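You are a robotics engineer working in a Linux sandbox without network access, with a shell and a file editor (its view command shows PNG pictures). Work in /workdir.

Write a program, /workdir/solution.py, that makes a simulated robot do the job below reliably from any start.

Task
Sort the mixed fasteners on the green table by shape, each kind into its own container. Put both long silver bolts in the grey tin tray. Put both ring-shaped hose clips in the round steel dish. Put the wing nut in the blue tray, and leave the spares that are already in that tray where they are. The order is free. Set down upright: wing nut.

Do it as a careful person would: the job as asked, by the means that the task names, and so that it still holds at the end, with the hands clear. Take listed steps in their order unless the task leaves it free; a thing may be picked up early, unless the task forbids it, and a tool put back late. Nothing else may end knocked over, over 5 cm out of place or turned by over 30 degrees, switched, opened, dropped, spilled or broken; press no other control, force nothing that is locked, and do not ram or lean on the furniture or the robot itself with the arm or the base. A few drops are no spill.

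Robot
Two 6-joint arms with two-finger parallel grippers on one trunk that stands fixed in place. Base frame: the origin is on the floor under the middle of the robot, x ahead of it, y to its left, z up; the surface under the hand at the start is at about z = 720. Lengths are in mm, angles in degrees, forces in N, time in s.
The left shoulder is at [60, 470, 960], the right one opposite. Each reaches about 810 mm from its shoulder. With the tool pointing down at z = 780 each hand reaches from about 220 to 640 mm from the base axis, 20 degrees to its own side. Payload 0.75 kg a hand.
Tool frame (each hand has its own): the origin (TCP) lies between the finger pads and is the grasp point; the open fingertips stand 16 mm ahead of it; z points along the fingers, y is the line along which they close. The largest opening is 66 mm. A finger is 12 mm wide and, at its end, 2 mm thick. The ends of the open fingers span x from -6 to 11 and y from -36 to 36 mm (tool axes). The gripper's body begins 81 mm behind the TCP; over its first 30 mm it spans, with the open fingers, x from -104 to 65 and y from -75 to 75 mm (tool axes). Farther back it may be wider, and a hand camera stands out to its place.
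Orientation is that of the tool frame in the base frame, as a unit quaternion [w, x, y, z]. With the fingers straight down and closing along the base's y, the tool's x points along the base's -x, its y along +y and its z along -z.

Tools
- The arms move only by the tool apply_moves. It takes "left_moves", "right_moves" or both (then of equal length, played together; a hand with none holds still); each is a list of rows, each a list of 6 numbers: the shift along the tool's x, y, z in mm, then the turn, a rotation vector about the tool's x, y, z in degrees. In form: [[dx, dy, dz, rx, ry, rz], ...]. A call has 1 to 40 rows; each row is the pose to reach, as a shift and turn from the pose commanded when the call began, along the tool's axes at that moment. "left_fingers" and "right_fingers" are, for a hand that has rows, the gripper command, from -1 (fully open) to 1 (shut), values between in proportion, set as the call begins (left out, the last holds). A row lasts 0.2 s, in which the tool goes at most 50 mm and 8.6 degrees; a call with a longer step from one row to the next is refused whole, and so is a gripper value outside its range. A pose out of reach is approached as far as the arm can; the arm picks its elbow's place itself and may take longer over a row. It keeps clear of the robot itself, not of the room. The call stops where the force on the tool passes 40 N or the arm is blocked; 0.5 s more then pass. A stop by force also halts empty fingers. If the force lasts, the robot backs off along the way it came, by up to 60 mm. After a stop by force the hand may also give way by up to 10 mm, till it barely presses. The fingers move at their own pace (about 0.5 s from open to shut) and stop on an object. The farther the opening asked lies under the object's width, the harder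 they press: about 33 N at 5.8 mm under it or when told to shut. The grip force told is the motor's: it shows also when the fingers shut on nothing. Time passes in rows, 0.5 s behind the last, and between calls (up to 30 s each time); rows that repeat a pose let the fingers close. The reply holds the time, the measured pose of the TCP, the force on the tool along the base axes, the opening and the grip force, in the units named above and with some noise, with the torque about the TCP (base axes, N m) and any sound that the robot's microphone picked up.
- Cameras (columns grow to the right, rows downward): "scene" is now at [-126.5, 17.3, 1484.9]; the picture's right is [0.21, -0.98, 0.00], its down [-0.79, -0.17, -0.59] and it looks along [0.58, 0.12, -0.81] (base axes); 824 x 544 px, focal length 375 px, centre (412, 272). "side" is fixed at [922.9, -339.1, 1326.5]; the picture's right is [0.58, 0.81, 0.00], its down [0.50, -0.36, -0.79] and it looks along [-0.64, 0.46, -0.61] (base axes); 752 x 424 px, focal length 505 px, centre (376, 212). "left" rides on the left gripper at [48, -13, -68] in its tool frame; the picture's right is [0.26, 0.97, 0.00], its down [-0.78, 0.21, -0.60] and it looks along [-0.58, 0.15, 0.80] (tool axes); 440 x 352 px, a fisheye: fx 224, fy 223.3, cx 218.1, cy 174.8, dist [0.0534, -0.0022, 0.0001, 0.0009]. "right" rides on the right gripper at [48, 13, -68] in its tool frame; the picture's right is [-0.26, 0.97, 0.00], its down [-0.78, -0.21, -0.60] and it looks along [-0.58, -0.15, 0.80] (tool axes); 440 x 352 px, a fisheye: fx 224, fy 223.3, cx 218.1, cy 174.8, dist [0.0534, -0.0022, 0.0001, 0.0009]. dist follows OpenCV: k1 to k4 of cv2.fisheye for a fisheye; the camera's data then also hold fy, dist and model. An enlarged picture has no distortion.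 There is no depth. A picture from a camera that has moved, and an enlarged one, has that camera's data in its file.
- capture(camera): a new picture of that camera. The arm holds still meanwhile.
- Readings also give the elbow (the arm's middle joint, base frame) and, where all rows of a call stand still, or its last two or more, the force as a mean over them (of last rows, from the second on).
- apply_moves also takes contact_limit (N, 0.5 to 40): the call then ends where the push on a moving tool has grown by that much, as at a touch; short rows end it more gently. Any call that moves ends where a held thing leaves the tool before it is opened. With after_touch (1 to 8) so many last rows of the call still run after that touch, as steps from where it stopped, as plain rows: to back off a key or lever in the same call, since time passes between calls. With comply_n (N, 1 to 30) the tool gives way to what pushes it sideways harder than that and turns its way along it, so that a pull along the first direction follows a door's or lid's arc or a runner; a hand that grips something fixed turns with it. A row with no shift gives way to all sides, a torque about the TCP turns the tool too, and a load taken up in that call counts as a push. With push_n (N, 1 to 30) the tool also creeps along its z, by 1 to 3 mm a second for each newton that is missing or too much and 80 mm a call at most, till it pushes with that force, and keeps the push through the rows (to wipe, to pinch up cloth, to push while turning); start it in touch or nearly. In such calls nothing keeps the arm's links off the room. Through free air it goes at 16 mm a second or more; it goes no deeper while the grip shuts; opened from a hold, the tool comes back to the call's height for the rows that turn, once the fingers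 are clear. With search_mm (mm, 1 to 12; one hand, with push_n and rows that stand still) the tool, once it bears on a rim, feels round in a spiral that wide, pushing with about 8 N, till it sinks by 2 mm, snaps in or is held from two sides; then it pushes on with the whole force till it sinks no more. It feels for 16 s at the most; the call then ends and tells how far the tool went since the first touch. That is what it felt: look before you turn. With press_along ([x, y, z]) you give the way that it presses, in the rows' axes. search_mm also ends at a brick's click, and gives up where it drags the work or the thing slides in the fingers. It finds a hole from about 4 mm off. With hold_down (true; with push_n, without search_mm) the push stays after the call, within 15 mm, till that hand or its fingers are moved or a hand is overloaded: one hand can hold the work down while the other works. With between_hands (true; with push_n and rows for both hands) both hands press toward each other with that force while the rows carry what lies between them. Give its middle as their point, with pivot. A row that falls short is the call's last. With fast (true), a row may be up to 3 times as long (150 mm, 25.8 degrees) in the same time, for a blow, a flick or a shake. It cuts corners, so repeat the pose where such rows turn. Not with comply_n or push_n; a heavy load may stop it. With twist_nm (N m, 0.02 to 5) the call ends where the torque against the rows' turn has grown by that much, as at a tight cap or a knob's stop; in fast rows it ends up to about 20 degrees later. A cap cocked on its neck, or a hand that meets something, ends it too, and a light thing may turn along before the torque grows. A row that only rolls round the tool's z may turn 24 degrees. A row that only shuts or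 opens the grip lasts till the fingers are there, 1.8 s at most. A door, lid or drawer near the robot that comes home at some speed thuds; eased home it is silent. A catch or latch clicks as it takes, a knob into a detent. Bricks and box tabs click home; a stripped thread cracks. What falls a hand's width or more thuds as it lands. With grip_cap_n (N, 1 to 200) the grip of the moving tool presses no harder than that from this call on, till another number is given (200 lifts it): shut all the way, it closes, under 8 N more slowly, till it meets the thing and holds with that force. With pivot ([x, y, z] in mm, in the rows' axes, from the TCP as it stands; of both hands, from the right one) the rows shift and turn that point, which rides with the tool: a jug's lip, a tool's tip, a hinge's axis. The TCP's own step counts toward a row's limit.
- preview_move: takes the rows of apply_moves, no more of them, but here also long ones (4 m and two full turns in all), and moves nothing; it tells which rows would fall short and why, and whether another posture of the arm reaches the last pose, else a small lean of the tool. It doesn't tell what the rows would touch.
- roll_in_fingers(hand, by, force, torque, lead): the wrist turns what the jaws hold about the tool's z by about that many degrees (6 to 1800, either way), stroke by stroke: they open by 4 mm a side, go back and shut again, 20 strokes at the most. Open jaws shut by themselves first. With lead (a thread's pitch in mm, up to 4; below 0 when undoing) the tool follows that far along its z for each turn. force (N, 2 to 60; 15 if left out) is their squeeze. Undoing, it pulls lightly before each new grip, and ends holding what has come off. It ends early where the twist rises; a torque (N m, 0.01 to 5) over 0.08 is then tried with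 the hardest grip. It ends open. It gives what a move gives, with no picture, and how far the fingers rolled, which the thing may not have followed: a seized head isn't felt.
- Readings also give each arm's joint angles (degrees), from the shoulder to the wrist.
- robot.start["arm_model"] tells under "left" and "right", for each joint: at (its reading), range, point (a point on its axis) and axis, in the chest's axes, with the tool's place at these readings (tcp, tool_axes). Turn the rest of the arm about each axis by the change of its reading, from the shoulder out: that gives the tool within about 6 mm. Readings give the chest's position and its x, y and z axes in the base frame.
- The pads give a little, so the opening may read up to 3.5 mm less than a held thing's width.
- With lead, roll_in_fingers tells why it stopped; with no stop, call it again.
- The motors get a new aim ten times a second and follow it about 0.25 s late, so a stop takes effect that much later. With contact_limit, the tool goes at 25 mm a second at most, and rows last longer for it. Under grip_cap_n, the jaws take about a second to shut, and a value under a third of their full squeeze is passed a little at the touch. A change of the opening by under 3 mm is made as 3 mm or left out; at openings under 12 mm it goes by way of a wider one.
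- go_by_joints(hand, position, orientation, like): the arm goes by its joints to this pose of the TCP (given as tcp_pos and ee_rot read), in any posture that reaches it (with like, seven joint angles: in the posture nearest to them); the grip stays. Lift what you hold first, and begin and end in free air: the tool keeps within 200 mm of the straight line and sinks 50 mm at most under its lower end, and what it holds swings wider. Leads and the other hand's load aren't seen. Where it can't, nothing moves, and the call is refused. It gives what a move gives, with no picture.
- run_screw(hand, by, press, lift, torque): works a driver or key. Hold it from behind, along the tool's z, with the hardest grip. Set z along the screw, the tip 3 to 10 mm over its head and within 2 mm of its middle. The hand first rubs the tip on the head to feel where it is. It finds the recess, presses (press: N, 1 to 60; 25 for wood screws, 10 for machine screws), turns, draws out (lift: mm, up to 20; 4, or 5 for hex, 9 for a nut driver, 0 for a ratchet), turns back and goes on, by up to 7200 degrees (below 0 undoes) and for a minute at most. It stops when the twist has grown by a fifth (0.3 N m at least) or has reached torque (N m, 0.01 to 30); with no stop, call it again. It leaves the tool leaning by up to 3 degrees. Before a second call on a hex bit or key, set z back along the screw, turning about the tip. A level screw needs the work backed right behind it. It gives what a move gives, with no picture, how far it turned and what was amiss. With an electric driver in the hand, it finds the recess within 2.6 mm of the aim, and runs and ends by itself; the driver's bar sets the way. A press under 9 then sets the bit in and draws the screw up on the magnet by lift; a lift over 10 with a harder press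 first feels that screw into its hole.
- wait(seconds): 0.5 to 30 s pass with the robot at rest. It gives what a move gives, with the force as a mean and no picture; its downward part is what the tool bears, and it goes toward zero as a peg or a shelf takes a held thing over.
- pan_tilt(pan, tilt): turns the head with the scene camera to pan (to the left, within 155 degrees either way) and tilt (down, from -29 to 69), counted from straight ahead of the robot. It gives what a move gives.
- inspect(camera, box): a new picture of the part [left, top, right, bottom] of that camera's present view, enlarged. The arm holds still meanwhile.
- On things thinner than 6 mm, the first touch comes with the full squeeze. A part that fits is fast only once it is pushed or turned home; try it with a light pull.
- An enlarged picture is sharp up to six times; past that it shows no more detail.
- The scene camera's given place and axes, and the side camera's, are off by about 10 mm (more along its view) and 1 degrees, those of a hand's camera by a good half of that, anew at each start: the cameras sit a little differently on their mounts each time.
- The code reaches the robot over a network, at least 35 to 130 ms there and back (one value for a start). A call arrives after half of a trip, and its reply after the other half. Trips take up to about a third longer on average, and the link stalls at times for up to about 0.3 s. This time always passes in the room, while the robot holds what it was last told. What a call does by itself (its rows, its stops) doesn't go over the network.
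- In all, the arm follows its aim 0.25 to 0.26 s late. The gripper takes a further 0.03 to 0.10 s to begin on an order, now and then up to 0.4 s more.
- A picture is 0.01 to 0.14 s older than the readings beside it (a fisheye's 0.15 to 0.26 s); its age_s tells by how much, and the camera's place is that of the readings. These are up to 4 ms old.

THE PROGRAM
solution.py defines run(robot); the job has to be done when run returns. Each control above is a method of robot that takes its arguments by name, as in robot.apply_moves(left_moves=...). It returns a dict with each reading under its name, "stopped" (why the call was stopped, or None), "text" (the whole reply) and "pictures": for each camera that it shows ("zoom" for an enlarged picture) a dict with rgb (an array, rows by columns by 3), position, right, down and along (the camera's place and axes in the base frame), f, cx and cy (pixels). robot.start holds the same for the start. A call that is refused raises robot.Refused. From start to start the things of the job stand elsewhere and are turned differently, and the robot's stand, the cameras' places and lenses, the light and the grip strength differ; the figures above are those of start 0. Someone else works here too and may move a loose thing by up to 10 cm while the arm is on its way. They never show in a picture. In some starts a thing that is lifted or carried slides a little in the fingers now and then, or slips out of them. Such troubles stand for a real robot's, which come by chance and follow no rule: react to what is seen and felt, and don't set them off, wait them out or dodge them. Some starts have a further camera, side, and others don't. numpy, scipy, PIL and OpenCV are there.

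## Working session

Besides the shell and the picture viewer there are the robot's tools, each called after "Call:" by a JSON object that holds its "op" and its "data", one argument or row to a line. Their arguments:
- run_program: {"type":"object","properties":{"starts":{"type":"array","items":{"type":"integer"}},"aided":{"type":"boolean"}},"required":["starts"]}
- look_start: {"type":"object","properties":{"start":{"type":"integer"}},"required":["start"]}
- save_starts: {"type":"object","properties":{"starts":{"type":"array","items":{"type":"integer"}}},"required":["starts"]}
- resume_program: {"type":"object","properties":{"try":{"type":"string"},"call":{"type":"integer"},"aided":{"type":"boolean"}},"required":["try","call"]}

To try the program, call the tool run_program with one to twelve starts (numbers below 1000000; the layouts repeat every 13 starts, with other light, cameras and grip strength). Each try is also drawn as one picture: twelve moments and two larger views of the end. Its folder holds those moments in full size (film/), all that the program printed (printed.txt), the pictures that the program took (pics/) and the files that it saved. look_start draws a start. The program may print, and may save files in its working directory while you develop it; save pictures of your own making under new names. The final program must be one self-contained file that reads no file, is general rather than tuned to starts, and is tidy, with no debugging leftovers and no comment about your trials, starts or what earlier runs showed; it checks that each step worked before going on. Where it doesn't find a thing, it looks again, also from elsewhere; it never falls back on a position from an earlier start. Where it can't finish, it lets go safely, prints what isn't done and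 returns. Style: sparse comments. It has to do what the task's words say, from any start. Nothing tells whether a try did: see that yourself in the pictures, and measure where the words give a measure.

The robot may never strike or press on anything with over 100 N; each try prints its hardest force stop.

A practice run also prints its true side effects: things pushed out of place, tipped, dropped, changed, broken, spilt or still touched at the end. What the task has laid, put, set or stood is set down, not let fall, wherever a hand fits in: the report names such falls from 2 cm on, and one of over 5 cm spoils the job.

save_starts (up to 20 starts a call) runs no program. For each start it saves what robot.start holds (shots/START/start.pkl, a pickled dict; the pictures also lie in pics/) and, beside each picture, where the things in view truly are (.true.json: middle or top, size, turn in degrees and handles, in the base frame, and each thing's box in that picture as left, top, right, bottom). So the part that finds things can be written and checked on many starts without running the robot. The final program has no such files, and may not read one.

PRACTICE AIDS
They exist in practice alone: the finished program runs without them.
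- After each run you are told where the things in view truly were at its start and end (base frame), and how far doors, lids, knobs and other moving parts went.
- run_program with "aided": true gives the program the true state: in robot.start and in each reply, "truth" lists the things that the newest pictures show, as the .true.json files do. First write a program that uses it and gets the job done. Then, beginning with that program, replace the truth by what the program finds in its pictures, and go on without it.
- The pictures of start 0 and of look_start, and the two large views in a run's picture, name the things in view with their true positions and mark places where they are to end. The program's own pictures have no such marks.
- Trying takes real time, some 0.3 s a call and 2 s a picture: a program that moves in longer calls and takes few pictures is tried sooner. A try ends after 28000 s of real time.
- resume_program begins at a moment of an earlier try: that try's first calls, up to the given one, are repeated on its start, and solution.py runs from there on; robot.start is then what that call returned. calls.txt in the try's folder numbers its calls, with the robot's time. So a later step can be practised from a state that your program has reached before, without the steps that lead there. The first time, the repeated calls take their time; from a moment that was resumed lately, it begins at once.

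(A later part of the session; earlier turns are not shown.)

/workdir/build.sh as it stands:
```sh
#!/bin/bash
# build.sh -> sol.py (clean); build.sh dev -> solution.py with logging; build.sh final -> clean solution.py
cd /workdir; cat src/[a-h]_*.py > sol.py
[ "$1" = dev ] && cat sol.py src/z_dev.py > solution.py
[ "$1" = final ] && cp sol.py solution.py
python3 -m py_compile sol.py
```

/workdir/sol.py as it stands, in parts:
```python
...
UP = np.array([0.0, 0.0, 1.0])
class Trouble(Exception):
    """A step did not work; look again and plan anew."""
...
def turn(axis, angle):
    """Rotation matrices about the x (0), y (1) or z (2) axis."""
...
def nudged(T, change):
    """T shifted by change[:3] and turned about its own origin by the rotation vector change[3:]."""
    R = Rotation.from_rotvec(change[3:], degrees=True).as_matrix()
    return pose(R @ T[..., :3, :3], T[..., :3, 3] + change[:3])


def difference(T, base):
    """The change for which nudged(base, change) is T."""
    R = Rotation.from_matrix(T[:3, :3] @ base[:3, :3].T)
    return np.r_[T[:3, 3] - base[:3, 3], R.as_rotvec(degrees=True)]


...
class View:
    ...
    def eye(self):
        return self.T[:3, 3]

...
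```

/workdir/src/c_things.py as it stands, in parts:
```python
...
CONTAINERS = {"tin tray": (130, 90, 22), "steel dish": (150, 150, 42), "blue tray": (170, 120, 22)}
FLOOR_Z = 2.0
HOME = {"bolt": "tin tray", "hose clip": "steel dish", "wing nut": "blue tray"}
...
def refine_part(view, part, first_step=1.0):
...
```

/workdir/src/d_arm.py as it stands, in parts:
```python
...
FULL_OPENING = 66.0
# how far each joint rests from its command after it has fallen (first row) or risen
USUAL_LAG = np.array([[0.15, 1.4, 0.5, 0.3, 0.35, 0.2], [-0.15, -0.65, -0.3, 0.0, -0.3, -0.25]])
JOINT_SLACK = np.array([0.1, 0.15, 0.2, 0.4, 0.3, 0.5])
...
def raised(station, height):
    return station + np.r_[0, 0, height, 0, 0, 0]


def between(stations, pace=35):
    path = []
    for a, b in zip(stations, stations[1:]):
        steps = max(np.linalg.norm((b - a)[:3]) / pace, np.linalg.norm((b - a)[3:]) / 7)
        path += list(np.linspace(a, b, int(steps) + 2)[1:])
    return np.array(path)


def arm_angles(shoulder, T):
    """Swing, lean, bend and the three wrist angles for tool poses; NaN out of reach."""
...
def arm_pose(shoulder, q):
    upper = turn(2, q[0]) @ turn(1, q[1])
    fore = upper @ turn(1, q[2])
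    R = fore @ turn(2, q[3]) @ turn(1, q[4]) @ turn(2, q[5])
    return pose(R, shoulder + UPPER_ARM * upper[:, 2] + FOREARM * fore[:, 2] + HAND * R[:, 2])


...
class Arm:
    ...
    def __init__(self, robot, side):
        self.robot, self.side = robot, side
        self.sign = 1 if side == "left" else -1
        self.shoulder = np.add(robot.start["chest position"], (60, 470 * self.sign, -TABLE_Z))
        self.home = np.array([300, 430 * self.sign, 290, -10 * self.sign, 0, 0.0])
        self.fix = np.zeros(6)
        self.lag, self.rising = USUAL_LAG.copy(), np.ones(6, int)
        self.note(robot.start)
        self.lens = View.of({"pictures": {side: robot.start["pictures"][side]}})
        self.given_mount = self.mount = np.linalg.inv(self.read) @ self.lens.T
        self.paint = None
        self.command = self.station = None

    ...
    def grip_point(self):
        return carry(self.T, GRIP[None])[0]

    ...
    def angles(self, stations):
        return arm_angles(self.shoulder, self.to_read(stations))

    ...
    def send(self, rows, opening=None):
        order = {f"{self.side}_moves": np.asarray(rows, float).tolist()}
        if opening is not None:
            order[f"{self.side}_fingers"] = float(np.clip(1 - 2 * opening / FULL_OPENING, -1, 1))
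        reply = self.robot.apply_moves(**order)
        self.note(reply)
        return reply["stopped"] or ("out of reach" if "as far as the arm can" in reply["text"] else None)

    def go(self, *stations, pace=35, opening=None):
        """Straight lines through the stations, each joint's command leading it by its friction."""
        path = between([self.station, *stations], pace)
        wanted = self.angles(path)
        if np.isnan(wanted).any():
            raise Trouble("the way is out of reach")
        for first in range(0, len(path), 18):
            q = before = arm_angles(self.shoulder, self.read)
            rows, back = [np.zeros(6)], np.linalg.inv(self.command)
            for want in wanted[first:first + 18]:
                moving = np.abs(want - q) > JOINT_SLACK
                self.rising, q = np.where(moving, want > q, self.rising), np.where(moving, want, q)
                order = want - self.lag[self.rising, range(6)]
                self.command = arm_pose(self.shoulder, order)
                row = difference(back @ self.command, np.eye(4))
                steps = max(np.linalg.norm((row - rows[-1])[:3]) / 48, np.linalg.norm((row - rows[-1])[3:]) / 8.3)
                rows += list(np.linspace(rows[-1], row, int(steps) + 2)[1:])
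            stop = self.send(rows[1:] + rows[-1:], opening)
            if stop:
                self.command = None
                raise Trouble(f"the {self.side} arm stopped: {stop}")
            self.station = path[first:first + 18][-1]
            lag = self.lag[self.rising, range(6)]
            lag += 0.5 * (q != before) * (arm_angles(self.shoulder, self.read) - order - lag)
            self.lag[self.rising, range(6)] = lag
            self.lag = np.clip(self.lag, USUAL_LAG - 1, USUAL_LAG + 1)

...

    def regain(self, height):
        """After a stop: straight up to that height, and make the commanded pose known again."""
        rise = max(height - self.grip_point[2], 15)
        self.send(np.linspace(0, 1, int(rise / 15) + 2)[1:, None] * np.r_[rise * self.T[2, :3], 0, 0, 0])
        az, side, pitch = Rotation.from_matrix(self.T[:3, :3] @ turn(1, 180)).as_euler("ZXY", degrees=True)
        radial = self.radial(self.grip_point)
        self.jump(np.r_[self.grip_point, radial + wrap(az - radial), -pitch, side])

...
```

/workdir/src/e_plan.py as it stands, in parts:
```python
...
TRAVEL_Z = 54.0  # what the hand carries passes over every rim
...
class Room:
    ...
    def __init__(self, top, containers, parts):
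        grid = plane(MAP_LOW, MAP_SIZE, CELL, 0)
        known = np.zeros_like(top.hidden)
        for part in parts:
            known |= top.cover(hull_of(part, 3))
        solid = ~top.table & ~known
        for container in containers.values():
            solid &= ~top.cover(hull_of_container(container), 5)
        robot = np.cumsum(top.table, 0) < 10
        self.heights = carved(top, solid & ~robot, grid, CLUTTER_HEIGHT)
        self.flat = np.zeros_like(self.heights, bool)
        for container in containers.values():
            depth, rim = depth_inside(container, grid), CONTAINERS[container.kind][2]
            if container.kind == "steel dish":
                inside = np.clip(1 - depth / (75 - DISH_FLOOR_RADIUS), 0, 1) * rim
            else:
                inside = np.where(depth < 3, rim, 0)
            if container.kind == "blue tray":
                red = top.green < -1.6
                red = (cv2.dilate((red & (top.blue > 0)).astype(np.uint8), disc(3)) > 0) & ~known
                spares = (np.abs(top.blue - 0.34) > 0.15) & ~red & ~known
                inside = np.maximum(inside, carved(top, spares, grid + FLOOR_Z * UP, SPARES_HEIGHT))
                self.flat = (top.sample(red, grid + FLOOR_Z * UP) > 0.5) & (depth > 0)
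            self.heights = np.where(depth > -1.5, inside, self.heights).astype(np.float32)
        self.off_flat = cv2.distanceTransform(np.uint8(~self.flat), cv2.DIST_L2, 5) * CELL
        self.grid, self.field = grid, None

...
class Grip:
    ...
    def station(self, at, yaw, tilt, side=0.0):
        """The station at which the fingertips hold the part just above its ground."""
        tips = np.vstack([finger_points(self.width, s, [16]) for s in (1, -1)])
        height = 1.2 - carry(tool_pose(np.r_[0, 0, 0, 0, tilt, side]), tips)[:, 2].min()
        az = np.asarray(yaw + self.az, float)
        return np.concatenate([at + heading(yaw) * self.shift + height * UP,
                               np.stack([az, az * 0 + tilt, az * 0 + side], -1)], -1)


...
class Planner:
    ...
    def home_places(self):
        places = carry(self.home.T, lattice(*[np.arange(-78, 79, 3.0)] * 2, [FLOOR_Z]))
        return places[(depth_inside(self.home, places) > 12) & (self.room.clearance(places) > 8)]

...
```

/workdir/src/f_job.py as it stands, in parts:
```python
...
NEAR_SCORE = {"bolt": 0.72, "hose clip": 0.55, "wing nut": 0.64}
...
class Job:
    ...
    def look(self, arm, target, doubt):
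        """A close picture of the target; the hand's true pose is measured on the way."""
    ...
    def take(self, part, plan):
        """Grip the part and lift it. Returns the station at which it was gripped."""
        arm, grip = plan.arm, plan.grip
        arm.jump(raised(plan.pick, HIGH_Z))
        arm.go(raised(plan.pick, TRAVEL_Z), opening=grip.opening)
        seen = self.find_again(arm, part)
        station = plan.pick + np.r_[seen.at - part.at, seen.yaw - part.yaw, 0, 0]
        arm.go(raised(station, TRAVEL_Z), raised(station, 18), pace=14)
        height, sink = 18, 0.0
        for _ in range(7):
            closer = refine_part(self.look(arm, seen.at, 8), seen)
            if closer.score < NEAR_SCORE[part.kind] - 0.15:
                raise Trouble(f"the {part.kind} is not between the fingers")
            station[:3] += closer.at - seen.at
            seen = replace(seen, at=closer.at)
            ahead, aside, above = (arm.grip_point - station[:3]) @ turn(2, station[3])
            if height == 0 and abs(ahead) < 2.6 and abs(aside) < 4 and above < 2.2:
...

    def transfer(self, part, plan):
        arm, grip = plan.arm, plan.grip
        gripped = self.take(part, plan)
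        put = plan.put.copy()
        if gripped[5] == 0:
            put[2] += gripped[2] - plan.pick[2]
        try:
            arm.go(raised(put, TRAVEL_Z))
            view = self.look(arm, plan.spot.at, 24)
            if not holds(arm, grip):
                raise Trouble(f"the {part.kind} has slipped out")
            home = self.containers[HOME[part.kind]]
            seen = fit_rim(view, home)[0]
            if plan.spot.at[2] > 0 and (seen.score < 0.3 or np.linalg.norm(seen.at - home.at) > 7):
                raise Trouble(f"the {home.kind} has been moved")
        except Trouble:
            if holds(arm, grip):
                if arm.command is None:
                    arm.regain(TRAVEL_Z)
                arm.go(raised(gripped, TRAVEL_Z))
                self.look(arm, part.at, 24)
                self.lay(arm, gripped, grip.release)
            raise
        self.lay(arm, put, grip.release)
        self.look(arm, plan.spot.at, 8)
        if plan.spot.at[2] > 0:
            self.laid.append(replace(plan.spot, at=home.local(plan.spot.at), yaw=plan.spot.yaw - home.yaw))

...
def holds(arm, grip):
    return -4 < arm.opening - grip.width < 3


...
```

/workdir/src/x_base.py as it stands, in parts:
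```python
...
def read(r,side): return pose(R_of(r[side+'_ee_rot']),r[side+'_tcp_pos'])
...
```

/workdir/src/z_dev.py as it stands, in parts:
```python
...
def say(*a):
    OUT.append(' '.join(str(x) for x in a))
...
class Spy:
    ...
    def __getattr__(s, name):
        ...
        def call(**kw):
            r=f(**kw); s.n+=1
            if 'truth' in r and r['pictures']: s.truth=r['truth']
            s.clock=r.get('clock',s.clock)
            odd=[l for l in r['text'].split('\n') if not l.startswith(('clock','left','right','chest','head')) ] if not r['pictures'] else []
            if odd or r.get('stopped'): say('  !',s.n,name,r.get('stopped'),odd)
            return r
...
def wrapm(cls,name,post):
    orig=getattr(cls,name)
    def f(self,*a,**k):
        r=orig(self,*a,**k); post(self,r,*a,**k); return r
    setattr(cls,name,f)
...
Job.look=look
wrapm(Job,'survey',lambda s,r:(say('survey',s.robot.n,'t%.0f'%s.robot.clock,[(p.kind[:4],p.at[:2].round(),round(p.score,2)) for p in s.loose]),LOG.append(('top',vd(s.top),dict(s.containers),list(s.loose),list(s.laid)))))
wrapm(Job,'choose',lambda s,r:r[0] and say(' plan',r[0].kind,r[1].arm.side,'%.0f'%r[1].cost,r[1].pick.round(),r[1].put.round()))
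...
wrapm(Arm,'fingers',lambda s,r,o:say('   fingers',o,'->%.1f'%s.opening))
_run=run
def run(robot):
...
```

```bash
cd /workdir && cut -c1-330 runs/008_start0/dev.txt; echo; cut -c1-130 runs/008_start26/dev.txt | head -34
```

```text
wait       cz 141.0 d [-2.2  4.2 -4.8] dq [0.16 0.31 0.49 0.02 0.32 0.08] F [-9.9 11.4  1.2]  t7.4
50@35      cz  91.0 d [ 0.7  0.7 -0.3] dq [ 0.11  0.31 -0.5   0.03  0.71  0.01] F [ 3.4 -1.8  5.8]  t8.6
wait       cz  91.0 d [ 0.4  1.  -0.8] dq [ 0.11  0.29 -0.36  0.03  0.58  0.01] F [ 1.2 -1.6  6.2]  t10.1
wait       cz  91.0 d [-0.3  1.5 -2. ] dq [ 0.11  0.35 -0.18 -0.02  0.45  0.04] F [-0.6 -0.6  4.2]  t13.7
20@14      cz  71.0 d [ 0.1  1.1 -0.8] dq [ 0.09  0.25 -0.29  0.04  0.55 -0.01] F [ 2.6 -1.7  6. ]  t14.8
wait       cz  71.0 d [-0.1  1.3 -1.3] dq [ 0.09  0.26 -0.2   0.04  0.44 -0.01] F [ 2.1 -1.3  6.1]  t16.4
14@7       cz  57.0 d [-0.2  1.3 -1.7] dq [ 0.08  0.3  -0.18  0.04  0.39 -0.02] F [ 2.8 -3.4  5.7]  t17.5
10@2.5     cz  47.0 d [-0.6  1.7 -1.8] dq [ 0.12  0.35 -0.24 -0.08  0.62  0.09] F [-0.4  1.2  5.8]  t19.1
wait       cz  47.0 d [-0.8  1.9 -2.3] dq [ 0.12  0.37 -0.16 -0.08  0.52  0.09] F [ 1.5 -1.3  4.7]  t21.6
3          cz  44.0 d [-0.8  2.  -1.7] dq [ 0.13  0.28 -0.14 -0.08  0.58  0.1 ] F [-0.5  1.1  5.5]  t22.6
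3          cz  41.0 d [-0.6  1.7 -1.8] dq [ 0.1   0.29 -0.14 -0.02  0.47  0.04] F [ 1.4 -0.6  5.8]  t23.6
3          cz  38.0 d [-1.1  2.2 -2.3] dq [ 0.12  0.31 -0.05 -0.08  0.46  0.09] F [-0.1  0.1  6.3]  t24.5
3          cz  35.0 d [-1.2  2.1 -2. ] dq [ 0.1   0.27 -0.05 -0.08  0.5   0.08] F [-1.   0.   5.8]  t25.5
3          cz  32.0 d [-1.1  2.  -2. ] dq [ 0.08  0.24  0.01 -0.02  0.36  0.02] F [ 0.5 -0.2  6. ]  t26.4
3          cz  29.0 d [-1.3  2.2 -2.3] dq [ 0.1   0.3  -0.02 -0.08  0.45  0.08] F [-0.9  0.8  6. ]  t27.4
3          cz  26.0 d [-1.4  2.3 -2.3] dq [ 0.1   0.28  0.02 -0.08  0.43  0.08] F [ 0.2 -0.3  5.5]  t28.4
3          cz  23.0 d [-2.1  2.8 -2.7] dq [ 0.06  0.29  0.1  -0.    0.48 -0.02] F [-2.4  3.4  5.6]  t29.3
3          cz  20.0 d [-1.8  2.5 -1.1] dq [ 0.08  0.07  0.15 -0.08  0.51  0.06] F [-3.5  3.3  6.7]  t30.3
3          cz  17.0 d [-2.9  1.7 -0.5] dq [-0.04 -0.06  0.26 -0.23  0.48  0.15] F [-6.1  5.6 10.1]  t31.2
3          cz  14.0 d [-2.8  1.7  2.5] dq [-0.08 -0.42  0.24 -0.09  0.9  -0.09] F [-6.9  6.8 14.2]  t32.2
3          cz  11.0 d [-2.7  1.6  5.4] dq [-0.08 -0.78  0.25 -0.09  1.26 -0.09] F [-9.5  8.1 19.3]  t33.1
3          cz   8.0 d [-2.7  1.6  8.3] dq [-0.08 -1.17  0.3  -0.09  1.59 -0.09] F [-12.2  11.1  25.3]  t34.1
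70@14      cz  71.0 d [-1.1  0.1 -1.6] dq [-0.03  0.22 -0.04 -0.17  0.14  0.1 ] F [ 3.1 -2.8  5.8]  t39.0
15@5       cz  56.0 d [-1.1  0.6 -1.2] dq [ 0.01  0.12  0.05 -0.17  0.14  0.15] F [ 1.2 -1.8  6.6]  t40.4
climit6    cz   6.0 d [-2.   1.  10.7] dq [-0.01 -1.51  0.39 -0.25  1.54  0.08] F [-2.9  2.6 -0.2] stopped in row 10 (left hand): the force t42.9
0, -170.0] | chest position: [-0.0, 0.1, 959.9] | chest axes: [[1.0, 0.0, 0.0], [0.0, 1.0, 0.0], [0.0, 0.0, 1.0]] | head pan, tilt: [12.2, 53.8] | stopped in row 10 (left hand): the force on the tool changed by as much as was asked; the commanded pose now lies on the row's line, as far along as the tool got
wait       cz   6.0 d [-2.   1.  10.8] dq [-0.06 -1.5   0.35 -0.11  1.62  0.04] F [-1.9  2.  -0.6]  t44.5
70@14      cz  71.0 d [-0.8  0.7 -1.1] dq [-0.04  0.18 -0.08  0.09  0.31 -0.07] F [ 2.4 -2.8  6. ]  t49.3
15@5       cz  56.0 d [-0.6  0.3 -1.3] dq [-0.06  0.27 -0.21  0.09  0.35 -0.09] F [ 1.6 -1.2  5.2]  t50.7
push2      cz  56.0 d [ -1.    0.7 -20.6] dq [-0.04  2.59 -0.09  0.04 -1.99 -0.04] F [ 1.7 -0.9  5.1]  t54.2
orce: 0.0 | right_joint angles: [9.5, -20.0, 0.0, 118.8, -0.1, 82.4, -0.3] | right_elbow: [14.1, -478.1, 1262.1] | left joints allow a turn about the tool's z of: [170.0, -170.0] | chest position: [-0.0, 0.1, 959.9] | chest axes: [[1.0, 0.0, 0.0], [0.0, 1.0, 0.0], [0.0, 0.0, 1.0]] | head pan, tilt: [12.2, 53.8]
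wait       cz  56.0 d [ -1.3   1.  -21.1] dq [-0.04  2.6   0.04  0.04 -2.12 -0.04] F [ 0.9 -1.5  5.8]  t55.8
shut       cz  56.0 d [ -1.8   1.2 -22.6] dq [-0.03  2.82 -0.04 -0.08 -2.06  0.05] F [-2.1  2.   4.8]  t57.2
wait       cz 141.4 d [-1.6 -4.1 -8.1] dq [-0.13  0.62  0.27  0.06  0.54 -0.09] F [-10.3 -15.5   1.7]  t66.0
50@35      cz  91.4 d [-0.1 -2.5 -4.4] dq [-0.1   0.43 -0.03 -0.11  0.32  0.1 ] F [4.  6.  4.9]  t67.2
wait       cz  91.4 d [-0.3 -2.6 -5.1] dq [-0.11  0.52 -0.07 -0.04  0.37  0.07] F [ 0.1 -1.1  4. ]  t68.7
wait       cz  91.4 d [-0.5 -3.  -6.4] dq [-0.14  0.6   0.02  0.02  0.3   0.01] F [-1.9 -1.7  4.4]  t72.3
20@14      cz  71.4 d [ 0.  -2.2 -4.9] dq [-0.11  0.65 -0.37 -0.04  0.54  0.06] F [2.1 3.1 4.9]  t73.4
wait       cz  71.4 d [-0.4 -2.4 -5.1] dq [-0.09  0.58 -0.19 -0.05  0.43  0.09] F [2.7 1.7 4.8]  t75.0
14@7       cz  57.4 d [-0.2 -2.3 -3.9] dq [-0.14  0.48 -0.25  0.08  0.53 -0.02] F [1.7 1.2 5.6]  t76.1
10@2.5     cz  47.4 d [-0.3 -2.4 -4. ] dq [-0.14  0.48 -0.22  0.08  0.5  -0.02] F [1.6 1.2 5.4]  t77.7
wait       cz  47.4 d [-0.6 -2.5 -4.8] dq [-0.1   0.61 -0.34  0.02  0.65  0.04] F [ 0.4 -1.   4.5]  t80.2
3          cz  44.4 d [-1.  -2.9 -5. ] dq [-0.12  0.59 -0.26  0.1   0.69 -0.12] F [-1.9 -2.5  4.9]  t81.2
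3          cz  41.4 d [-1.  -2.8 -5.2] dq [-0.11  0.63 -0.31  0.1   0.7  -0.11] F [-1.9 -4.1  6.1]  t82.2
3          cz  38.4 d [-1.1 -2.7 -4.2] dq [-0.11  0.42 -0.08  0.15  0.52 -0.03] F [-0.3 -0.9  5.2]  t83.1
3          cz  35.4 d [-1.2 -2.8 -5.1] dq [-0.09  0.6  -0.28  0.1   0.69 -0.09] F [-0.2 -2.2  4.8]  t84.1
3          cz  32.4 d [-1.5 -3.4 -4.8] dq [-0.1   0.43  0.01  0.1   0.58 -0.1 ] F [-1.8 -1.8  5.6]  t85.0
3          cz  29.4 d [-1.3 -2.8 -4.7] dq [-0.1   0.45 -0.03  0.15  0.44 -0.02] F [-1.  -0.3  5.1]  t86.0
3          cz  26.4 d [-1.5 -3.2 -5.4] dq [-0.09  0.55 -0.1   0.1   0.57 -0.09] F [-1.7 -3.8  4.5]  t87.0
3          cz  23.4 d [-2.2 -3.9 -7.2] dq [-0.06  0.65  0.06  0.03  0.46  0.09] F [-6.4 -8.9  5.2]  t87.9
3          cz  20.4 d [-1.9 -3.5 -5.8] dq [-0.09  0.57 -0.06  0.16  0.61 -0.02] F [-4.6 -7.6  7.3]  t88.9
3          cz  17.4 d [-1.8 -3.5 -2.8] dq [-0.1   0.24 -0.04  0.15  0.92  0.13] F [-10.4 -14.4  11.1]  t89.8
3          cz  14.4 d [-1.7 -3.4  0.2] dq [-0.1  -0.08 -0.03  0.15  1.22  0.23] F [ -7.1 -10.5  15.5]  t90.8
3          cz  11.4 d [-1.6 -3.4  3.1] dq [-0.08 -0.47  0.17  0.06  1.32  0.39] F [-11.2 -15.8  18.1]  t91.7
3          cz   8.4 d [-1.4 -3.3  6.1] dq [-0.09 -0.78  0.15  0.07  1.65  0.42] F [-14.1 -20.8  22.3]  t92.7
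70@14      cz  71.4 d [-0.8 -0.9 -3.1] dq [-0.03  0.45 -0.34  0.13  0.49 -0.19] F [4.7 5.3 6. ]  t97.6
15@5       cz  56.4 d [-0.9 -1.7 -3. ] dq [-0.07  0.3  -0.06  0.14  0.36 -0.24] F [3.1 4.7 6.1]  t98.9
climit6    cz   6.4 d [-2.7 -3.8 35.1] dq [-0.02 -3.97  0.42  0.12  4.97 -0.24] F [-2.5 -3.5 -1.8] stopped in row 4 (right hand): the force t100.2
0, -180.0] | chest position: [-0.0, 0.1, 959.9] | chest axes: [[1.0, 0.0, 0.0], [0.0, 1.0, 0.0], [0.0, 0.0, 1.0]] | head pan, tilt: [12.2, 53.8] | stopped in row 4 (right hand): the force on the tool changed by as much as was asked; the commanded pose now lies on the row's line, as far along as the tool got
wait       cz   6.4 d [-2.8 -3.8 35.1] dq [-0.05 -4.02  0.53  0.24  4.86 -0.33] F [ 4.8  9.1 -2. ]  t101.8
70@14      cz  71.4 d [-0.9 -1.3 -3.6] dq [-0.02  0.34 -0.01  0.06  0.17 -0.15] F [4.5 6.  6. ]  t106.2
15@5       cz  56.4 d [-1.1 -1.6 -3.1] dq [-0.02  0.23  0.11  0.07  0.16 -0.15] F [4.3 5.8 4.8]  t107.6
push2      cz  56.4 d [ -1.3  -2.6 -34.5] dq [-0.03  3.43  0.31 -0.11 -3.18  0.09] F [1.5 0.9 5.2]  t111.1
orce: 0.0 | right_joint angles: [54.3, 55.6, 0.0, 62.5, -0.9, 52.6, 4.8] | right_elbow: [223.7, -242.1, 1079.9] | right joints allow a turn about the tool's z of: [170.0, -180.0] | chest position: [-0.0, 0.1, 959.9] | chest axes: [[1.0, 0.0, 0.0], [0.0, 1.0, 0.0], [0.0, 0.0, 1.0]] | head pan, tilt: [12.2, 53.8]
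wait       cz  56.4 d [ -1.6  -3.  -35.6] dq [-0.01  3.55  0.28 -0.17 -3.11  0.13] F [-0.2 -0.3  4.9]  t112.7
shut       cz  56.4 d [ -2.   -2.8 -36.3] dq [-0.    3.58  0.37 -0.03 -3.29 -0.03] F [-5.6 -6.9  4.5]  t114.0

wait       cz 141.0 d [-2.7  4.2 -5. ] dq [ 0.12  0.27  0.61  0.01  0.25 -0.22] F [-10.   10.1   1.8]  t7.4
50@35      cz  91.0 d [ 0.6  0.4 -0.8] dq [ 0.1   0.3  -0.37 -0.04  0.44 -0.21] F [ 2.7 -1.7  6.1]  t8.6
wait       cz  91.0 d [ 0.3  0.6 -1.3] dq [ 0.07  0.38 -0.41  0.03  0.54 -0.28] F [ 1.  -0.2  5.7]  t10.2
wait       cz  91.0 d [-0.4  1.  -2.3] dq [-0.01  0.39 -0.2   0.16  0.36 -0.32] F [0.4 0.6 4.8]  t13.7
20@14      cz  71.0 d [-0.1  0.3 -0.8] dq [-0.01  0.26 -0.31  0.09  0.46 -0.3 ] F [ 3.7 -2.3  5.8]  t14.9
wait       cz  71.0 d [-0.4  0.5 -1.3] dq [-0.05  0.34 -0.35  0.16  0.56 -0.37] F [ 1.6 -1.3  4.5]  t16.5
14@7       cz  57.0 d [-0.3  0.6 -0.4] dq [-0.01  0.16 -0.22  0.09  0.46 -0.29] F [ 3.2 -2.   6.3]  t17.6
10@2.5     cz  47.0 d [-0.5  0.6 -1.1] dq [-0.02  0.22 -0.17  0.09  0.36 -0.31] F [ 2.6 -2.4  6.3]  t19.2
wait       cz  47.0 d [-1.   1.1 -1.8] dq [-0.05  0.28 -0.12  0.17  0.39 -0.39] F [ 1.  -1.1  5. ]  t21.8
3          cz  44.0 d [-1.2  1.  -1.7] dq [-0.08  0.26 -0.1   0.17  0.4  -0.41] F [ 1.3 -0.1  6.3]  t22.7
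3          cz  41.0 d [-1.3  1.3 -1.5] dq [-0.04  0.25 -0.13  0.11  0.54 -0.34] F [ 0.9 -0.8  7.1]  t23.7
3          cz  38.0 d [-1.4  1.2 -1.5] dq [-0.06  0.25 -0.13  0.11  0.54 -0.36] F [0.1 0.  5.3]  t24.7
3          cz  35.0 d [-1.5  1.5 -2. ] dq [-0.04  0.28 -0.05  0.11  0.44 -0.34] F [-0.8 -0.8  5.5]  t25.6
3          cz  32.0 d [-1.5  1.4 -1.8] dq [-0.05  0.26 -0.08  0.11  0.48 -0.35] F [0.2 0.5 6.2]  t26.6
3          cz  29.0 d [-1.8  1.6 -2.1] dq [-0.06  0.25  0.02  0.11  0.39 -0.36] F [-0.1  0.5  5.8]  t27.6
3          cz  26.0 d [-1.9  1.9 -2.3] dq [-0.04  0.24  0.1   0.12  0.33 -0.35] F [-0.5 -0.3  6.9]  t28.5
3          cz  23.0 d [-2.5  2.3 -2.6] dq [-0.04  0.24  0.19  0.05  0.34 -0.31] F [-3.8  3.7  5.3]  t29.5
3          cz  20.0 d [-2.5  2.2 -2.9] dq [-0.05  0.29  0.16  0.05  0.32 -0.32] F [-1.6  3.5  6.7]  t30.4
3          cz  17.0 d [-2.3  2.2 -0.5] dq [-0.05 -0.06  0.26  0.12  0.46 -0.36] F [-1.9  2.  11.2]  t31.4
3          cz  14.0 d [-2.3  2.2  2.5] dq [-0.05 -0.45  0.3   0.12  0.81 -0.36] F [-5.4  6.  15. ]  t32.4
3          cz  11.0 d [-2.2  2.2  5.4] dq [-0.04 -0.82  0.33  0.12  1.15 -0.35] F [-6.9  7.3 20.7]  t33.3
3          cz   8.0 d [-2.1  2.2  8.4] dq [-0.04 -1.21  0.37  0.12  1.5  -0.19] F [-9.2 11.3 26.2]  t34.3
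70@14      cz  71.0 d [-0.5  0.1 -1. ] dq [ 0.02  0.21 -0.17 -0.17  0.27  0.15] F [ 1.6 -3.5  6. ]  t39.2
15@5       cz  56.0 d [-0.8  0.3 -1.2] dq [ 0.01  0.19 -0.08 -0.17  0.2   0.15] F [ 1.5 -2.8  6.4]  t40.6
climit6    cz   6.0 d [-1.7  1.6 10.7] dq [-0.01 -1.44  0.25 -0.02  1.8  -0.07] F [-5.   6.7 -0.8] stopped in row 10 (left hand): 
.0, -170.0] | chest position: [0.1, 0.3, 959.9] | chest axes: [[1.0, 0.0, 0.0], [0.0, 1.0, 0.0], [0.0, 0.0, 1.0]] | head pan, tilt
wait       cz   6.0 d [-1.6  1.6 10.8] dq [-0.06 -1.47  0.3   0.18  1.73 -0.16] F [-4.3  5.2  0. ]  t44.7
70@14      cz  71.0 d [-0.6  0.8 -1. ] dq [-0.02  0.17 -0.1   0.09  0.33 -0.15] F [ 3.5 -2.1  6.1]  t49.6
15@5       cz  56.0 d [-0.8  0.6 -1.4] dq [-0.05  0.23 -0.1   0.09  0.28 -0.19] F [ 2.6 -2.4  5.2]  t51.0
push2      cz  56.0 d [ -1.2   1.3 -20.8] dq [-0.01  2.54  0.08  0.04 -2.1  -0.11] F [ 3.1 -3.1  5.6]  t54.6
_force: 0.0 | right_joint angles: [9.6, -20.0, 0.0, 118.9, 0.0, 82.3, -0.5] | right_elbow: [14.0, -477.9, 1262.0] | left joints al
wait       cz  56.0 d [ -1.5   1.6 -21.3] dq [-0.01  2.54  0.2   0.04 -2.23 -0.11] F [ 2.2 -1.2  6.1]  t56.1
shut       cz  56.0 d [ -1.9   1.8 -21.9] dq [-0.01  2.61  0.22 -0.02 -2.21  0.04] F [-0.4 -0.5  5.6]  t57.5
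wait       cz 141.4 d [-2.3 -4.9 -8.4] dq [-0.12  0.38  0.78  0.05  0.27 -0.07] F [-11.8 -16.1   1.1]  t66.5
```

```bash
cd /workdir
python - <<'EOF'
import re
p='src/d_arm.py'; s=open(p).read()
s=s.replace("USUAL_LAG = np.array([[0.15, 1.4, 0.5, 0.3, 0.35, 0.2], [-0.15, -0.65, -0.3, 0.0, -0.3, -0.25]])",
"USUAL_LAG = np.array([[0.12, 1.35, 0.5, 0.1, 0.45, 0.15], [-0.12, 0.4, -0.3, -0.1, 0.1, -0.15]])")
s=s.replace("self.lag, self.rising = USUAL_LAG.copy(), np.ones(6, int)","self.droop, self.rising = np.zeros(6), np.ones(6, int)")
a=s.index("    def go(self"); b=s.index("    def regain(self")
s=s[:a]+'''    def follow(self, commands, opening=None):
        rows, back = [np.zeros(6)], np.linalg.inv(self.command)
        for command in commands:
            row = difference(back @ command, np.eye(4))
            steps = max(np.linalg.norm((row - rows[-1])[:3]) / 48, np.linalg.norm((row - rows[-1])[3:]) / 8.3)
            rows += list(np.linspace(rows[-1], row, int(steps) + 2)[1:])
        stop = self.send(rows[1:] + rows[-1:], opening)
        self.command = None if stop else commands[-1]
        if stop:
            raise Trouble(f"the {self.side} arm was stopped")

    def go(self, *stations, pace=35, opening=None, free=True):
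        """Straight lines through the stations, each joint's command leading it by its friction."""
        path = between([self.station, *stations], pace)
        wanted = self.angles(path)
        if np.isnan(wanted).any():
            raise Trouble("the way is out of reach")
        for first in range(0, len(path), 18):
            q = before = arm_angles(self.shoulder, self.read)
            commands = []
            for want in wanted[first:first + 18]:
                moving = np.abs(want - q) > JOINT_SLACK
                self.rising, q = np.where(moving, want > q, self.rising), np.where(moving, want, q)
                commands.append(arm_pose(self.shoulder, want - USUAL_LAG[self.rising, range(6)] - self.droop))
            self.follow(commands, opening)
            self.station = path[first:first + 18][-1]
            if free:
                error = np.nan_to_num(arm_angles(self.shoulder, self.read) - want)
                self.droop = np.clip(self.droop + 0.8 * error * (q != before), -0.7, 0.7)

    def touch_down(self, most):
        """Sink step by step till the hand is held up, then ease off. Tells whether it was."""
        top, least = self.grip_point[2], np.inf
        for _ in range(int(most / 3)):
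            self.follow([nudged(self.command, np.r_[-3 * UP, 0, 0, 0])])
            above = self.read[2, 3] - self.command[2, 3]
            least = min(least, above)
            if above > least + 3.5:
                self.follow([nudged(self.command, np.r_[(above - least - 1) * UP, 0, 0, 0])])
                break
        self.station = raised(self.station, self.grip_point[2] - top)
        return above > least + 3.5

    def fingers(self, opening):
        self.follow([self.command] * 2, opening)

'''+s[b:]
open(p,'w').write(s)

p='src/c_things.py'; s=open(p).read()
s=s.replace("FLOOR_Z = 2.0","FLOOR_Z = {\"tin tray\": 2.0, \"steel dish\": 13.0, \"blue tray\": 2.0}")
open(p,'w').write(s)
p='src/e_plan.py'; s=open(p).read()
s=s.replace("grid + FLOOR_Z * UP","grid + FLOOR_Z[container.kind] * UP").replace("[FLOOR_Z]))","[FLOOR_Z[self.home.kind]]))")
s=s.replace("height = 1.2 - carry","height = 1.8 - carry")
open(p,'w').write(s)

p='src/f_job.py'; s=open(p).read()
a=s.index("        height, sink = 18, 0.0"); b=s.index("    def transfer(self")
s=s[:a]+'''        height = 18
        riding = (grip.opening - grip.width) / 2 * np.sin(np.radians(abs(station[5])))
        for _ in range(7):
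            closer = refine_part(self.look(arm, seen.at, 8), seen)
            if closer.score < NEAR_SCORE[part.kind] - 0.15:
                raise Trouble(f"the {part.kind} is not between the fingers")
            station[:3] += closer.at - seen.at
            seen = replace(seen, at=closer.at)
            ahead, aside, above = (arm.grip_point - station[:3]) @ turn(2, station[3])
            if height == 0 and abs(ahead) < 2.6 and abs(aside) < 3.5 and above < 1.8 + riding:
                break
            over = raised(station, max(height, 8))
            height = 0 if max(abs(ahead), abs(aside)) < 6 or height < 18 else 17
            arm.go(over, raised(station, max(height, 6)), pace=7)
            if height == 0:
                arm.go(station, pace=3, free=False)
        else:
            raise Trouble(f"the hand does not settle over the {part.kind}")
        arm.fingers(0)
        gripped = np.r_[station[:2], arm.grip_point[2], station[3:]]
        if not holds(arm, grip):
            arm.fingers(grip.opening)
            raise Trouble(f"the fingers did not get the {part.kind}")
        arm.go(raised(station, TRAVEL_Z - station[2] + 8), pace=14)
        return gripped

    def lay(self, arm, station, opening):
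        """Lower what the hand holds till it stands, and let go."""
        target = station[:3] * (1, 1, 0)
        try:
            arm.go(np.r_[station[:2], TRAVEL_Z + 8, station[3:]], raised(station, 16), pace=12)
            self.look(arm, target, 8)
            arm.go(raised(station, 7), pace=5, free=False)
            arm.touch_down(30)
            self.look(arm, target, 8)
        finally:
            arm.send(np.zeros((3, 6)), opening)
        arm.go(raised(arm.station, 24), pace=6)
        arm.go(np.r_[station[:2], TRAVEL_Z + 8, station[3:]], opening=min(opening + 20, FULL_OPENING))

'''+s[b:]
s=s.replace("arm.go(raised(put, TRAVEL_Z))","arm.go(np.r_[put[:2], TRAVEL_Z + 8, put[3:]])")
open(p,'w').write(s)

p='src/z_dev.py'; s=open(p).read()
s=s.replace("('clock','left','right','chest','head')","('clock','left','right','chest','head','stops so far','stopped in')")
s=s.replace("name,r.get('stopped'),odd)","name,(r.get('stopped') or '')[:70],odd)")
s=s.replace("dict(s.containers),list(s.loose),list(s.laid))","{k:c and vars(c) for k,c in s.containers.items()},[vars(p) for p in s.loose],[vars(p) for p in s.laid])")
s=s.replace("_run=run","wrapm(Arm,'touch_down',lambda s,r,m:say('   touch',r,'z%.1f'%s.grip_point[2]))\n_run=run")
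open(p,'w').write(s)
EOF
./build.sh dev
```

```text
(no output)
```

Call:
{"op": "run_program", "data": {
  "starts": [0,1],
  "aided": true
}}

```text
start 0: the program ran to its end; ended at 297 s after 276 calls; force stops 0; side effects: none; picture: runs/009_start0/film.png
truly, at the start (base frame, mm): bolt middle [330.0, 65.0, 729.0], turned -72.0 degrees; tin scrap tray middle [449.0, -108.0, 731.0], turned -15.0 degrees; bolt middle [470.0, 35.0, 729.0], turned 180.0 degrees; hose clip middle [304.0, 246.0, 726.0], turned -118.0 degrees; steel parts dish middle [433.0, 237.0, 741.0], turned 89.0 degrees; hose clip middle [460.0, 100.0, 726.0], turned 65.0 degrees; wing nut middle [265.0, 62.0, 730.0], turned -146.0 degrees; blue spares tray middle [624.0, 133.0, 731.0], turned -114.0 degrees; spark plug middle [582.0, -68.0, 728.0], turned 160.0 degrees; clear glass fuse middle [565.0, -190.0, 723.0], turned 110.0 degrees; blown glass fuse middle [595.0, -150.0, 723.0], turned 55.0 degrees; spare fibre washer middle [589.0, 261.0, 720.0], turned -106.0 degrees; multimeter dial middle [618.0, 485.0, 751.0], turned to -0.0 degrees (shut -48.0, open 48.0); black test probe middle [625.0, 385.0, 725.0], turned -180.0 degrees; copper wire reel middle [653.0, -47.0, 744.0], turned 100.0 degrees; pink multimeter middle [615.0, 485.0, 738.0], turned 90.0 degrees
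truly, at the end (base frame, mm): bolt middle [472.0, -117.0, 731.0], turned -132.0 degrees; tin scrap tray middle [449.0, -108.0, 731.0], turned -15.0 degrees; bolt middle [429.0, -106.0, 731.0], turned -155.0 degrees; hose clip middle [455.0, 210.0, 740.0], turned -157.0 degrees; steel parts dish middle [433.0, 237.0, 741.0], turned 89.0 degrees; hose clip middle [422.0, 256.0, 740.0], turned 89.0 degrees; wing nut middle [591.0, 112.0, 732.0], turned 149.0 degrees; blue spares tray middle [623.0, 133.0, 731.0], turned -115.0 degrees; multimeter dial middle [618.0, 485.0, 751.0], turned to -0.0 degrees (shut -48.0, open 48.0); pliers middle [582.0, -318.0, 728.0], turned 102.0 degrees; pink multimeter middle [615.0, 485.0, 738.0], turned 90.0 degrees; black test probe middle [625.0, 385.0, 725.0], turned -180.0 degrees; spare fibre washer middle [589.0, 261.0, 720.0], turned -106.0 degrees
truly, parts that move: multimeter dial turns from -48 (shut) to 48 (open) degrees: -0 at the start, -0 to -0 on the way, -0 at the end
the steel dish has been moved; looking again
the steel dish has been moved; looking again
the wing nut is not between the fingers; looking again

start 1: the program ran to its end; ended at 243 s after 209 calls; force stops 0; side effects: none; picture: runs/009_start1/film.png
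truly, at the start (base frame, mm): bolt middle [359.0, -246.0, 729.0], turned -166.0 degrees; tin scrap tray middle [463.0, -186.0, 731.0], turned -86.0 degrees; bolt middle [367.0, -151.0, 729.0], turned -76.0 degrees; hose clip middle [277.0, -7.0, 726.0], turned -46.0 degrees; steel parts dish middle [346.0, 198.0, 741.0], turned 170.0 degrees; hose clip middle [354.0, 40.0, 726.0], turned -84.0 degrees; wing nut middle [406.0, -30.0, 730.0], turned -117.0 degrees; blue spares tray middle [605.0, 27.0, 731.0], turned -86.0 degrees; clear glass fuse middle [565.0, -290.0, 723.0], turned 110.0 degrees; blown glass fuse middle [595.0, -250.0, 723.0], turned 55.0 degrees; spark plug middle [582.0, -168.0, 728.0], turned 160.0 degrees; insulating tape middle [645.0, -265.0, 729.0], turned 90.0 degrees; pliers middle [582.0, -418.0, 728.0], turned 102.0 degrees; solder reel middle [650.0, -330.0, 733.0], turned 120.0 degrees; copper wire reel middle [653.0, -147.0, 744.0], turned 100.0 degrees; flux pot lid middle [685.0, -205.0, 723.0], turned 90.0 degrees
truly, at the end (base frame, mm): bolt middle [461.0, -204.0, 731.0], turned -172.0 degrees; tin scrap tray middle [463.0, -186.0, 731.0], turned -86.0 degrees; bolt middle [460.0, -166.0, 731.0], turned -142.0 degrees; hose clip middle [341.0, 224.0, 740.0], turned -4.0 degrees; steel parts dish middle [347.0, 198.0, 741.0], turned 170.0 degrees; hose clip middle [353.0, 176.0, 740.0], turned -106.0 degrees; wing nut middle [597.0, 73.0, 732.0], turned -19.0 degrees; blue spares tray middle [603.0, 28.0, 731.0], turned -85.0 degrees; pliers middle [582.0, -418.0, 728.0], turned 102.0 degrees; multimeter dial middle [618.0, 385.0, 751.0], turned to -0.0 degrees (shut -48.0, open 48.0); clear glass fuse middle [565.0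, -290.0, 723.0], turned 110.0 degrees; pink multimeter middle [615.0, 385.0, 738.0], turned 90.0 degrees; red test probe middle [625.0, 490.0, 725.0], turned 180.0 degrees; blown glass fuse middle [595.0, -250.0, 723.0], turned 55.0 degrees
truly, parts that move: multimeter dial turns from -48 (shut) to 48 (open) degrees: -0 at the start, -0 to -0 on the way, -0 at the end; top left parts cabinet drawer slides from 0 (shut) to 125 (open) mm: 0 at the start, 0 to 0 on the way, 0 at the end; second left parts cabinet drawer slides from 0 (shut) to 125 (open) mm: 0 at the start, 0 to 0 on the way, 0 at the end
the right arm was stopped; looking again
```

```bash
cd /workdir && cut -c1-170 runs/009_start0/dev.txt | sed 's/array//g' | head -120
```

```text
   fingers 66.0 ->66.0
   fingers 66.0 ->66.0
cal [(([-3. , -1.4, -0.1,  0.2,  0.7, -2. ]), ([ 1.3, -2.2,  5.7])), (([-5.9, -0.9,  2.5,  2.9,  1.3, -4.7]), ([-5.7, -2.4,  3.9]))]
survey 24 t20 [('bolt', ([469.,  31.]), 0.98), ('bolt', ([327.,  61.]), 0.98), ('hose', ([305., 240.]), 0.94), ('hose', ([452.,  98.]), 0.87), ('wing'
 plan hose clip left 8 [452.  98.   7. -45.   0.   0.] [414. 253.  20. -30.   0.   0.]
   look 27 z61 err [-0.3 -0.1  0.1] dfix [-0.7 -0.5  0.3  0.2  0.  -0.1] w62.0
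   look 29 z25 err [-0.4 -0.4  0.1] dfix [ 0.   0.1  0.2  0.  -0.   0. ] w62.0
   look 32 z7 err [ 0.3  0.2 -1. ] dfix [ 0.3 -0.1 -0.1 -0.  -0.   0. ] w62.0
   fingers 0 ->40.7
   look 37 z62 err [-0.3 -0.  -3.1] dfix [ 1.  -1.   0.2 -0.4  0.1 -0. ] w40.5
   look 39 z35 err [2.  0.2 5.3] dfix NOREG w40.5
   touch True z19.7
   look 46 z18 err [ 2.3 -0.6  1.9] dfix NOREG w40.5
   look 50 z62 err [-1.7 -1.1 -3. ] dfix NOREG w65.6
survey 58 t63 [('bolt', ([468.,  31.]), 0.98), ('bolt', ([327.,  61.]), 0.98), ('hose', ([305., 240.]), 0.94), ('wing', ([262.,  59.]), 0.99)]
 plan hose clip left 17 [305. 240.   7. -23.   0.   0.] [449. 201.  20. -60.   0.   0.]
   look 61 z61 err [ 2.6 -1.   6.4] dfix [ 0.1  0.8 -0.   0.2 -0.1  0.1] w61.6
   look 63 z25 err [ 0.5 -0.6  1.1] dfix [-0.2 -0.1  0.4 -0.  -0.1 -0. ] w61.6
   look 66 z7 err [ 1.2 -0.4 -0.6] dfix [ 0.1  0.2 -0.3 -0.2  0.3 -0. ] w61.6
   fingers 0 ->40.5
   look 70 z62 err [ 0.7 -0.6  5.2] dfix [-1.2 -0.  -0.9  0.3 -0.5 -0. ] w40.5
   look 72 z61 err [-0.8  1.5 -4.3] dfix [ 0.7  0.2  0.5 -0.3  0.1  0.1] w40.5
   look 74 z23 err [ 2.6 -1.4  5. ] dfix [ 0.4 -0.2  0.4  0.4  0.4 -0. ] w40.5
   touch True z6.4
   look 81 z5 err [1.3 0.2 0.5] dfix [-0.1 -0.  -0.2 -0.2 -0.   0. ] w40.5
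>> the steel dish has been moved; looking again
survey 92 t101 [('bolt', ([469.,  31.]), 0.98), ('bolt', ([327.,  61.]), 0.98), ('hose', ([305., 241.]), 0.94), ('wing', ([262.,  59.]), 0.99)]
 plan bolt right 17 [327.  61.   8. 105.  18.   0.] [ 471. -118.   10.   50.   18.    0.]
   look 95 z62 err [-1.6 -2.3  2. ] dfix [ 2.4 -0.2  3.  -1.9  1.9  0.6] w27.1
   look 97 z26 err [-2.   1.9 -5. ] dfix [ 0.3  0.4 -0.3 -0.1  0.1 -0.1] w27.1
   look 100 z8 err [ 2.3 -1.1  0.8] dfix [0.3 0.1 0.1 0.  0.1 0.1] w27.1
   fingers 0 ->8.4
   look 105 z62 err [-3.3 -0.3 -8.9] dfix [-1.2 -2.8 -2.8  2.4 -1.3 -0.1] w8.4
   look 107 z26 err [ 3.1 -0.6  7.2] dfix NOREG w8.4
   touch True z10.6
   look 115 z8 err [ 3.6 -0.7  2.9] dfix NOREG w8.4
   look 119 z62 err [-5.4  1.3 -9.8] dfix [ 0.  -0.1  0.3  0.1 -0.1 -0. ] w40.5
survey 127 t138 [('bolt', ([469.,  31.]), 0.98), ('hose', ([305., 241.]), 0.94), ('wing', ([262.,  59.]), 0.99)]
 plan hose clip left 18 [305. 241.   7. -22.   0.   0.] [449. 201.  20. -60.   0.   0.]
   look 130 z61 err [ 1.4 -1.3  6.8] dfix [ 0.  -0.1  0.2  0.  -0.2  0. ] w62.0
   look 132 z25 err [-0.2 -0.5  0. ] dfix [ 0.4  0.3 -0.2  0.   0.2  0. ] w62.0
   look 135 z7 err [-0.1 -0.1 -0.4] dfix [-0.1 -0.1 -0.2 -0.3  0.1 -0.1] w62.0
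   fingers 0 ->40.3
   look 139 z62 err [ 1.2 -2.3  4.6] dfix [-1.8  0.2 -1.3  0.4 -0.8  0. ] w40.3
   look 141 z61 err [-1.   0.5 -3.2] dfix [ 1.4  0.   1.4 -0.5  0.2  0. ] w40.3
   look 143 z23 err [ 4.  -1.3  5.9] dfix [-0.  -0.1  0.6  0.3  0.3  0. ] w40.3
   touch True z6.7
   look 150 z6 err [ 1.7 -0.4  0. ] dfix [ 0.1 -0.2 -0.3 -0.   0.1 -0. ] w40.3
>> the steel dish has been moved; looking again
survey 161 t177 [('bolt', ([468.,  31.]), 0.98), ('hose', ([305., 240.]), 0.94), ('wing', ([262.,  59.]), 0.99)]
 plan hose clip left 15 [305. 240.   7. -23.   0.   0.] [451. 205.  20. -50.   0.   0.]
   look 164 z61 err [ 2.5 -1.9  5.1] dfix [ 0.1 -0.1 -0.2  0.1 -0.1  0. ] w62.0
   look 166 z25 err [ 0.3 -1.   1.7] dfix [-0.   0.   0.1 -0.   0.2  0. ] w62.0
   look 169 z7 err [-1.7  1.2 -0.9] dfix [ 0.   0.2 -0.3 -0.1  0.  -0.1] w62.0
   fingers 0 ->38.9
   look 174 z62 err [1.2 0.5 5.3] dfix [-0.9 -0.4 -0.1  0.2 -0.1  0.1] w38.9
   look 176 z35 err [0.3 0.1 0.2] dfix NOREG w38.9
   touch True z19.6
   look 183 z20 err [ 0.3  0.5 -0.1] dfix NOREG w38.9
   look 187 z62 err [-1.2 -0.3 -6. ] dfix [-0.2  0.3 -1.4  0.  -0.2 -0. ] w66.0
survey 195 t212 [('bolt', ([469.,  31.]), 0.98), ('wing', ([262.,  59.]), 0.99)]
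 plan wing nut left 25 [ 262.   59.    8. -145.   18.    0.] [586. 109.  10. -30.  18.   0.]
   look 198 z62 err [-1.5  1.7  7. ] dfix [ 1.7  1.5  1.1  0.  -0.8 -0.1] w31.0
   look 200 z26 err [0.6 0.9 1.7] dfix [-0.2 -0.  -0.1 -0.  -0.  -0. ] w31.0
>> the wing nut is not between the fingers; looking again
survey 208 t226 [('bolt', ([469.,  31.]), 0.98), ('wing', ([306.,  84.]), 0.98)]
 plan wing nut left 28 [306.  84.   8.  33.  18.   0.] [586. 109.  10. -30.  18.   0.]
   look 211 z62 err [-1.3 -2.7  8.3] dfix [-0.6 -1.   0.6 -0.1  0.8  0.2] w31.0
   look 213 z26 err [0.2 0.1 0.7] dfix [ 0.  -0.2 -0.   0.1 -0.1 -0. ] w31.0
   look 216 z8 err [-0.5  0.4 -0.4] dfix [-0.1  0.1 -0.2  0.  -0.1 -0. ] w31.0
   fingers 0 ->11.7
   look 221 z62 err [-1.  -2.3  5.7] dfix [-1.5 -0.8 -0.2  0.3  0.1 -0.1] w11.7
   look 223 z25 err [-2.1 -0.3 -3.4] dfix NOREG w11.7
   touch True z9.3
   look 231 z8 err [4.  0.1 1.4] dfix NOREG w11.7
   look 235 z62 err [ -2.5   0.7 -12.8] dfix NOREG w40.7
survey 243 t263 [('bolt', ([469.,  31.]), 0.98)]
 plan bolt right 30 [469.  31.  10.  -0.  10.  22.] [ 424. -106.   10.   30.   10.    0.]
   look 246 z64 err [2.3 3.2 9.6] dfix [-0.2  0.6  2.1  0.5 -0.5  0.2] w27.5
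   look 248 z28 err [-0.2  0.6  2. ] dfix [ 0.1  0.3 -0.3 -0.1 -0.  -0.1] w27.5
   look 251 z10 err [0.3 1.1 1.9] dfix [-0.6  0.  -0.2 -0.1 -0.1 -0. ] w27.5
   fingers 0 ->8.6
   look 256 z62 err [ -2.9   0.  -10.2] dfix [-0.9  0.9 -2.2 -0.3 -0.3 -0.4] w8.6
   look 258 z26 err [3.4 0.  8.1] dfix NOREG w8.6
   touch True z13.4
   look 264 z12 err [ 1.6 -0.5  1.4] dfix NOREG w8.6
   look 268 z62 err [-0.8 -1.2 -6.7] dfix [-0.  -0.1 -0.3 -0.  -0.1  0.1] w40.5
survey 276 t296 []
real 312
```

```bash
cd /workdir && cut -c1-200 runs/009_start1/dev.txt | sed 's/array//g' | grep -B6 -A3 '!' ; tail -1 runs/009_start1/dev.txt
```

```text
survey 57 t63 [('bolt', ([ 368., -157.]), 0.97), ('hose', ([280., -10.]), 0.86), ('hose', ([357.,  34.]), 0.79), ('wing', ([406., -36.]), 0.89)]
 plan bolt right 9 [ 368. -157.    7.  101.    0.    0.] [ 462. -167.    9.   40.    0.    0.]
   look 60 z61 err [ 0.5 -2.2  7. ] dfix [ 0.2 -1.9  0.7 -0.1  0.2  0.1] w27.4
   look 62 z25 err [-0.3 -0.9  1.1] dfix [ 0.  -0.4 -0.1 -0.1 -0.  -0.1] w27.4
   look 65 z7 err [-1.1  0.7 -0.5] dfix [ 0.2 -0.3 -0.1 -0.1  0.1 -0.1] w27.4
   fingers 0 ->8.5
  ! 67 apply_moves stopped in row 5 (right hand): the held thing left the tool; the comma []
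>> the right arm was stopped; looking again
survey 76 t88 [('bolt', ([ 366., -162.]), 0.95), ('hose', ([280., -10.]), 0.86), ('hose', ([357.,  34.]), 0.79), ('wing', ([406., -36.]), 0.89)]
 plan bolt right 10 [ 366. -162.    7.  108.    0.    0.] [ 462. -167.    9.   40.    0.    0.]
real 248
```

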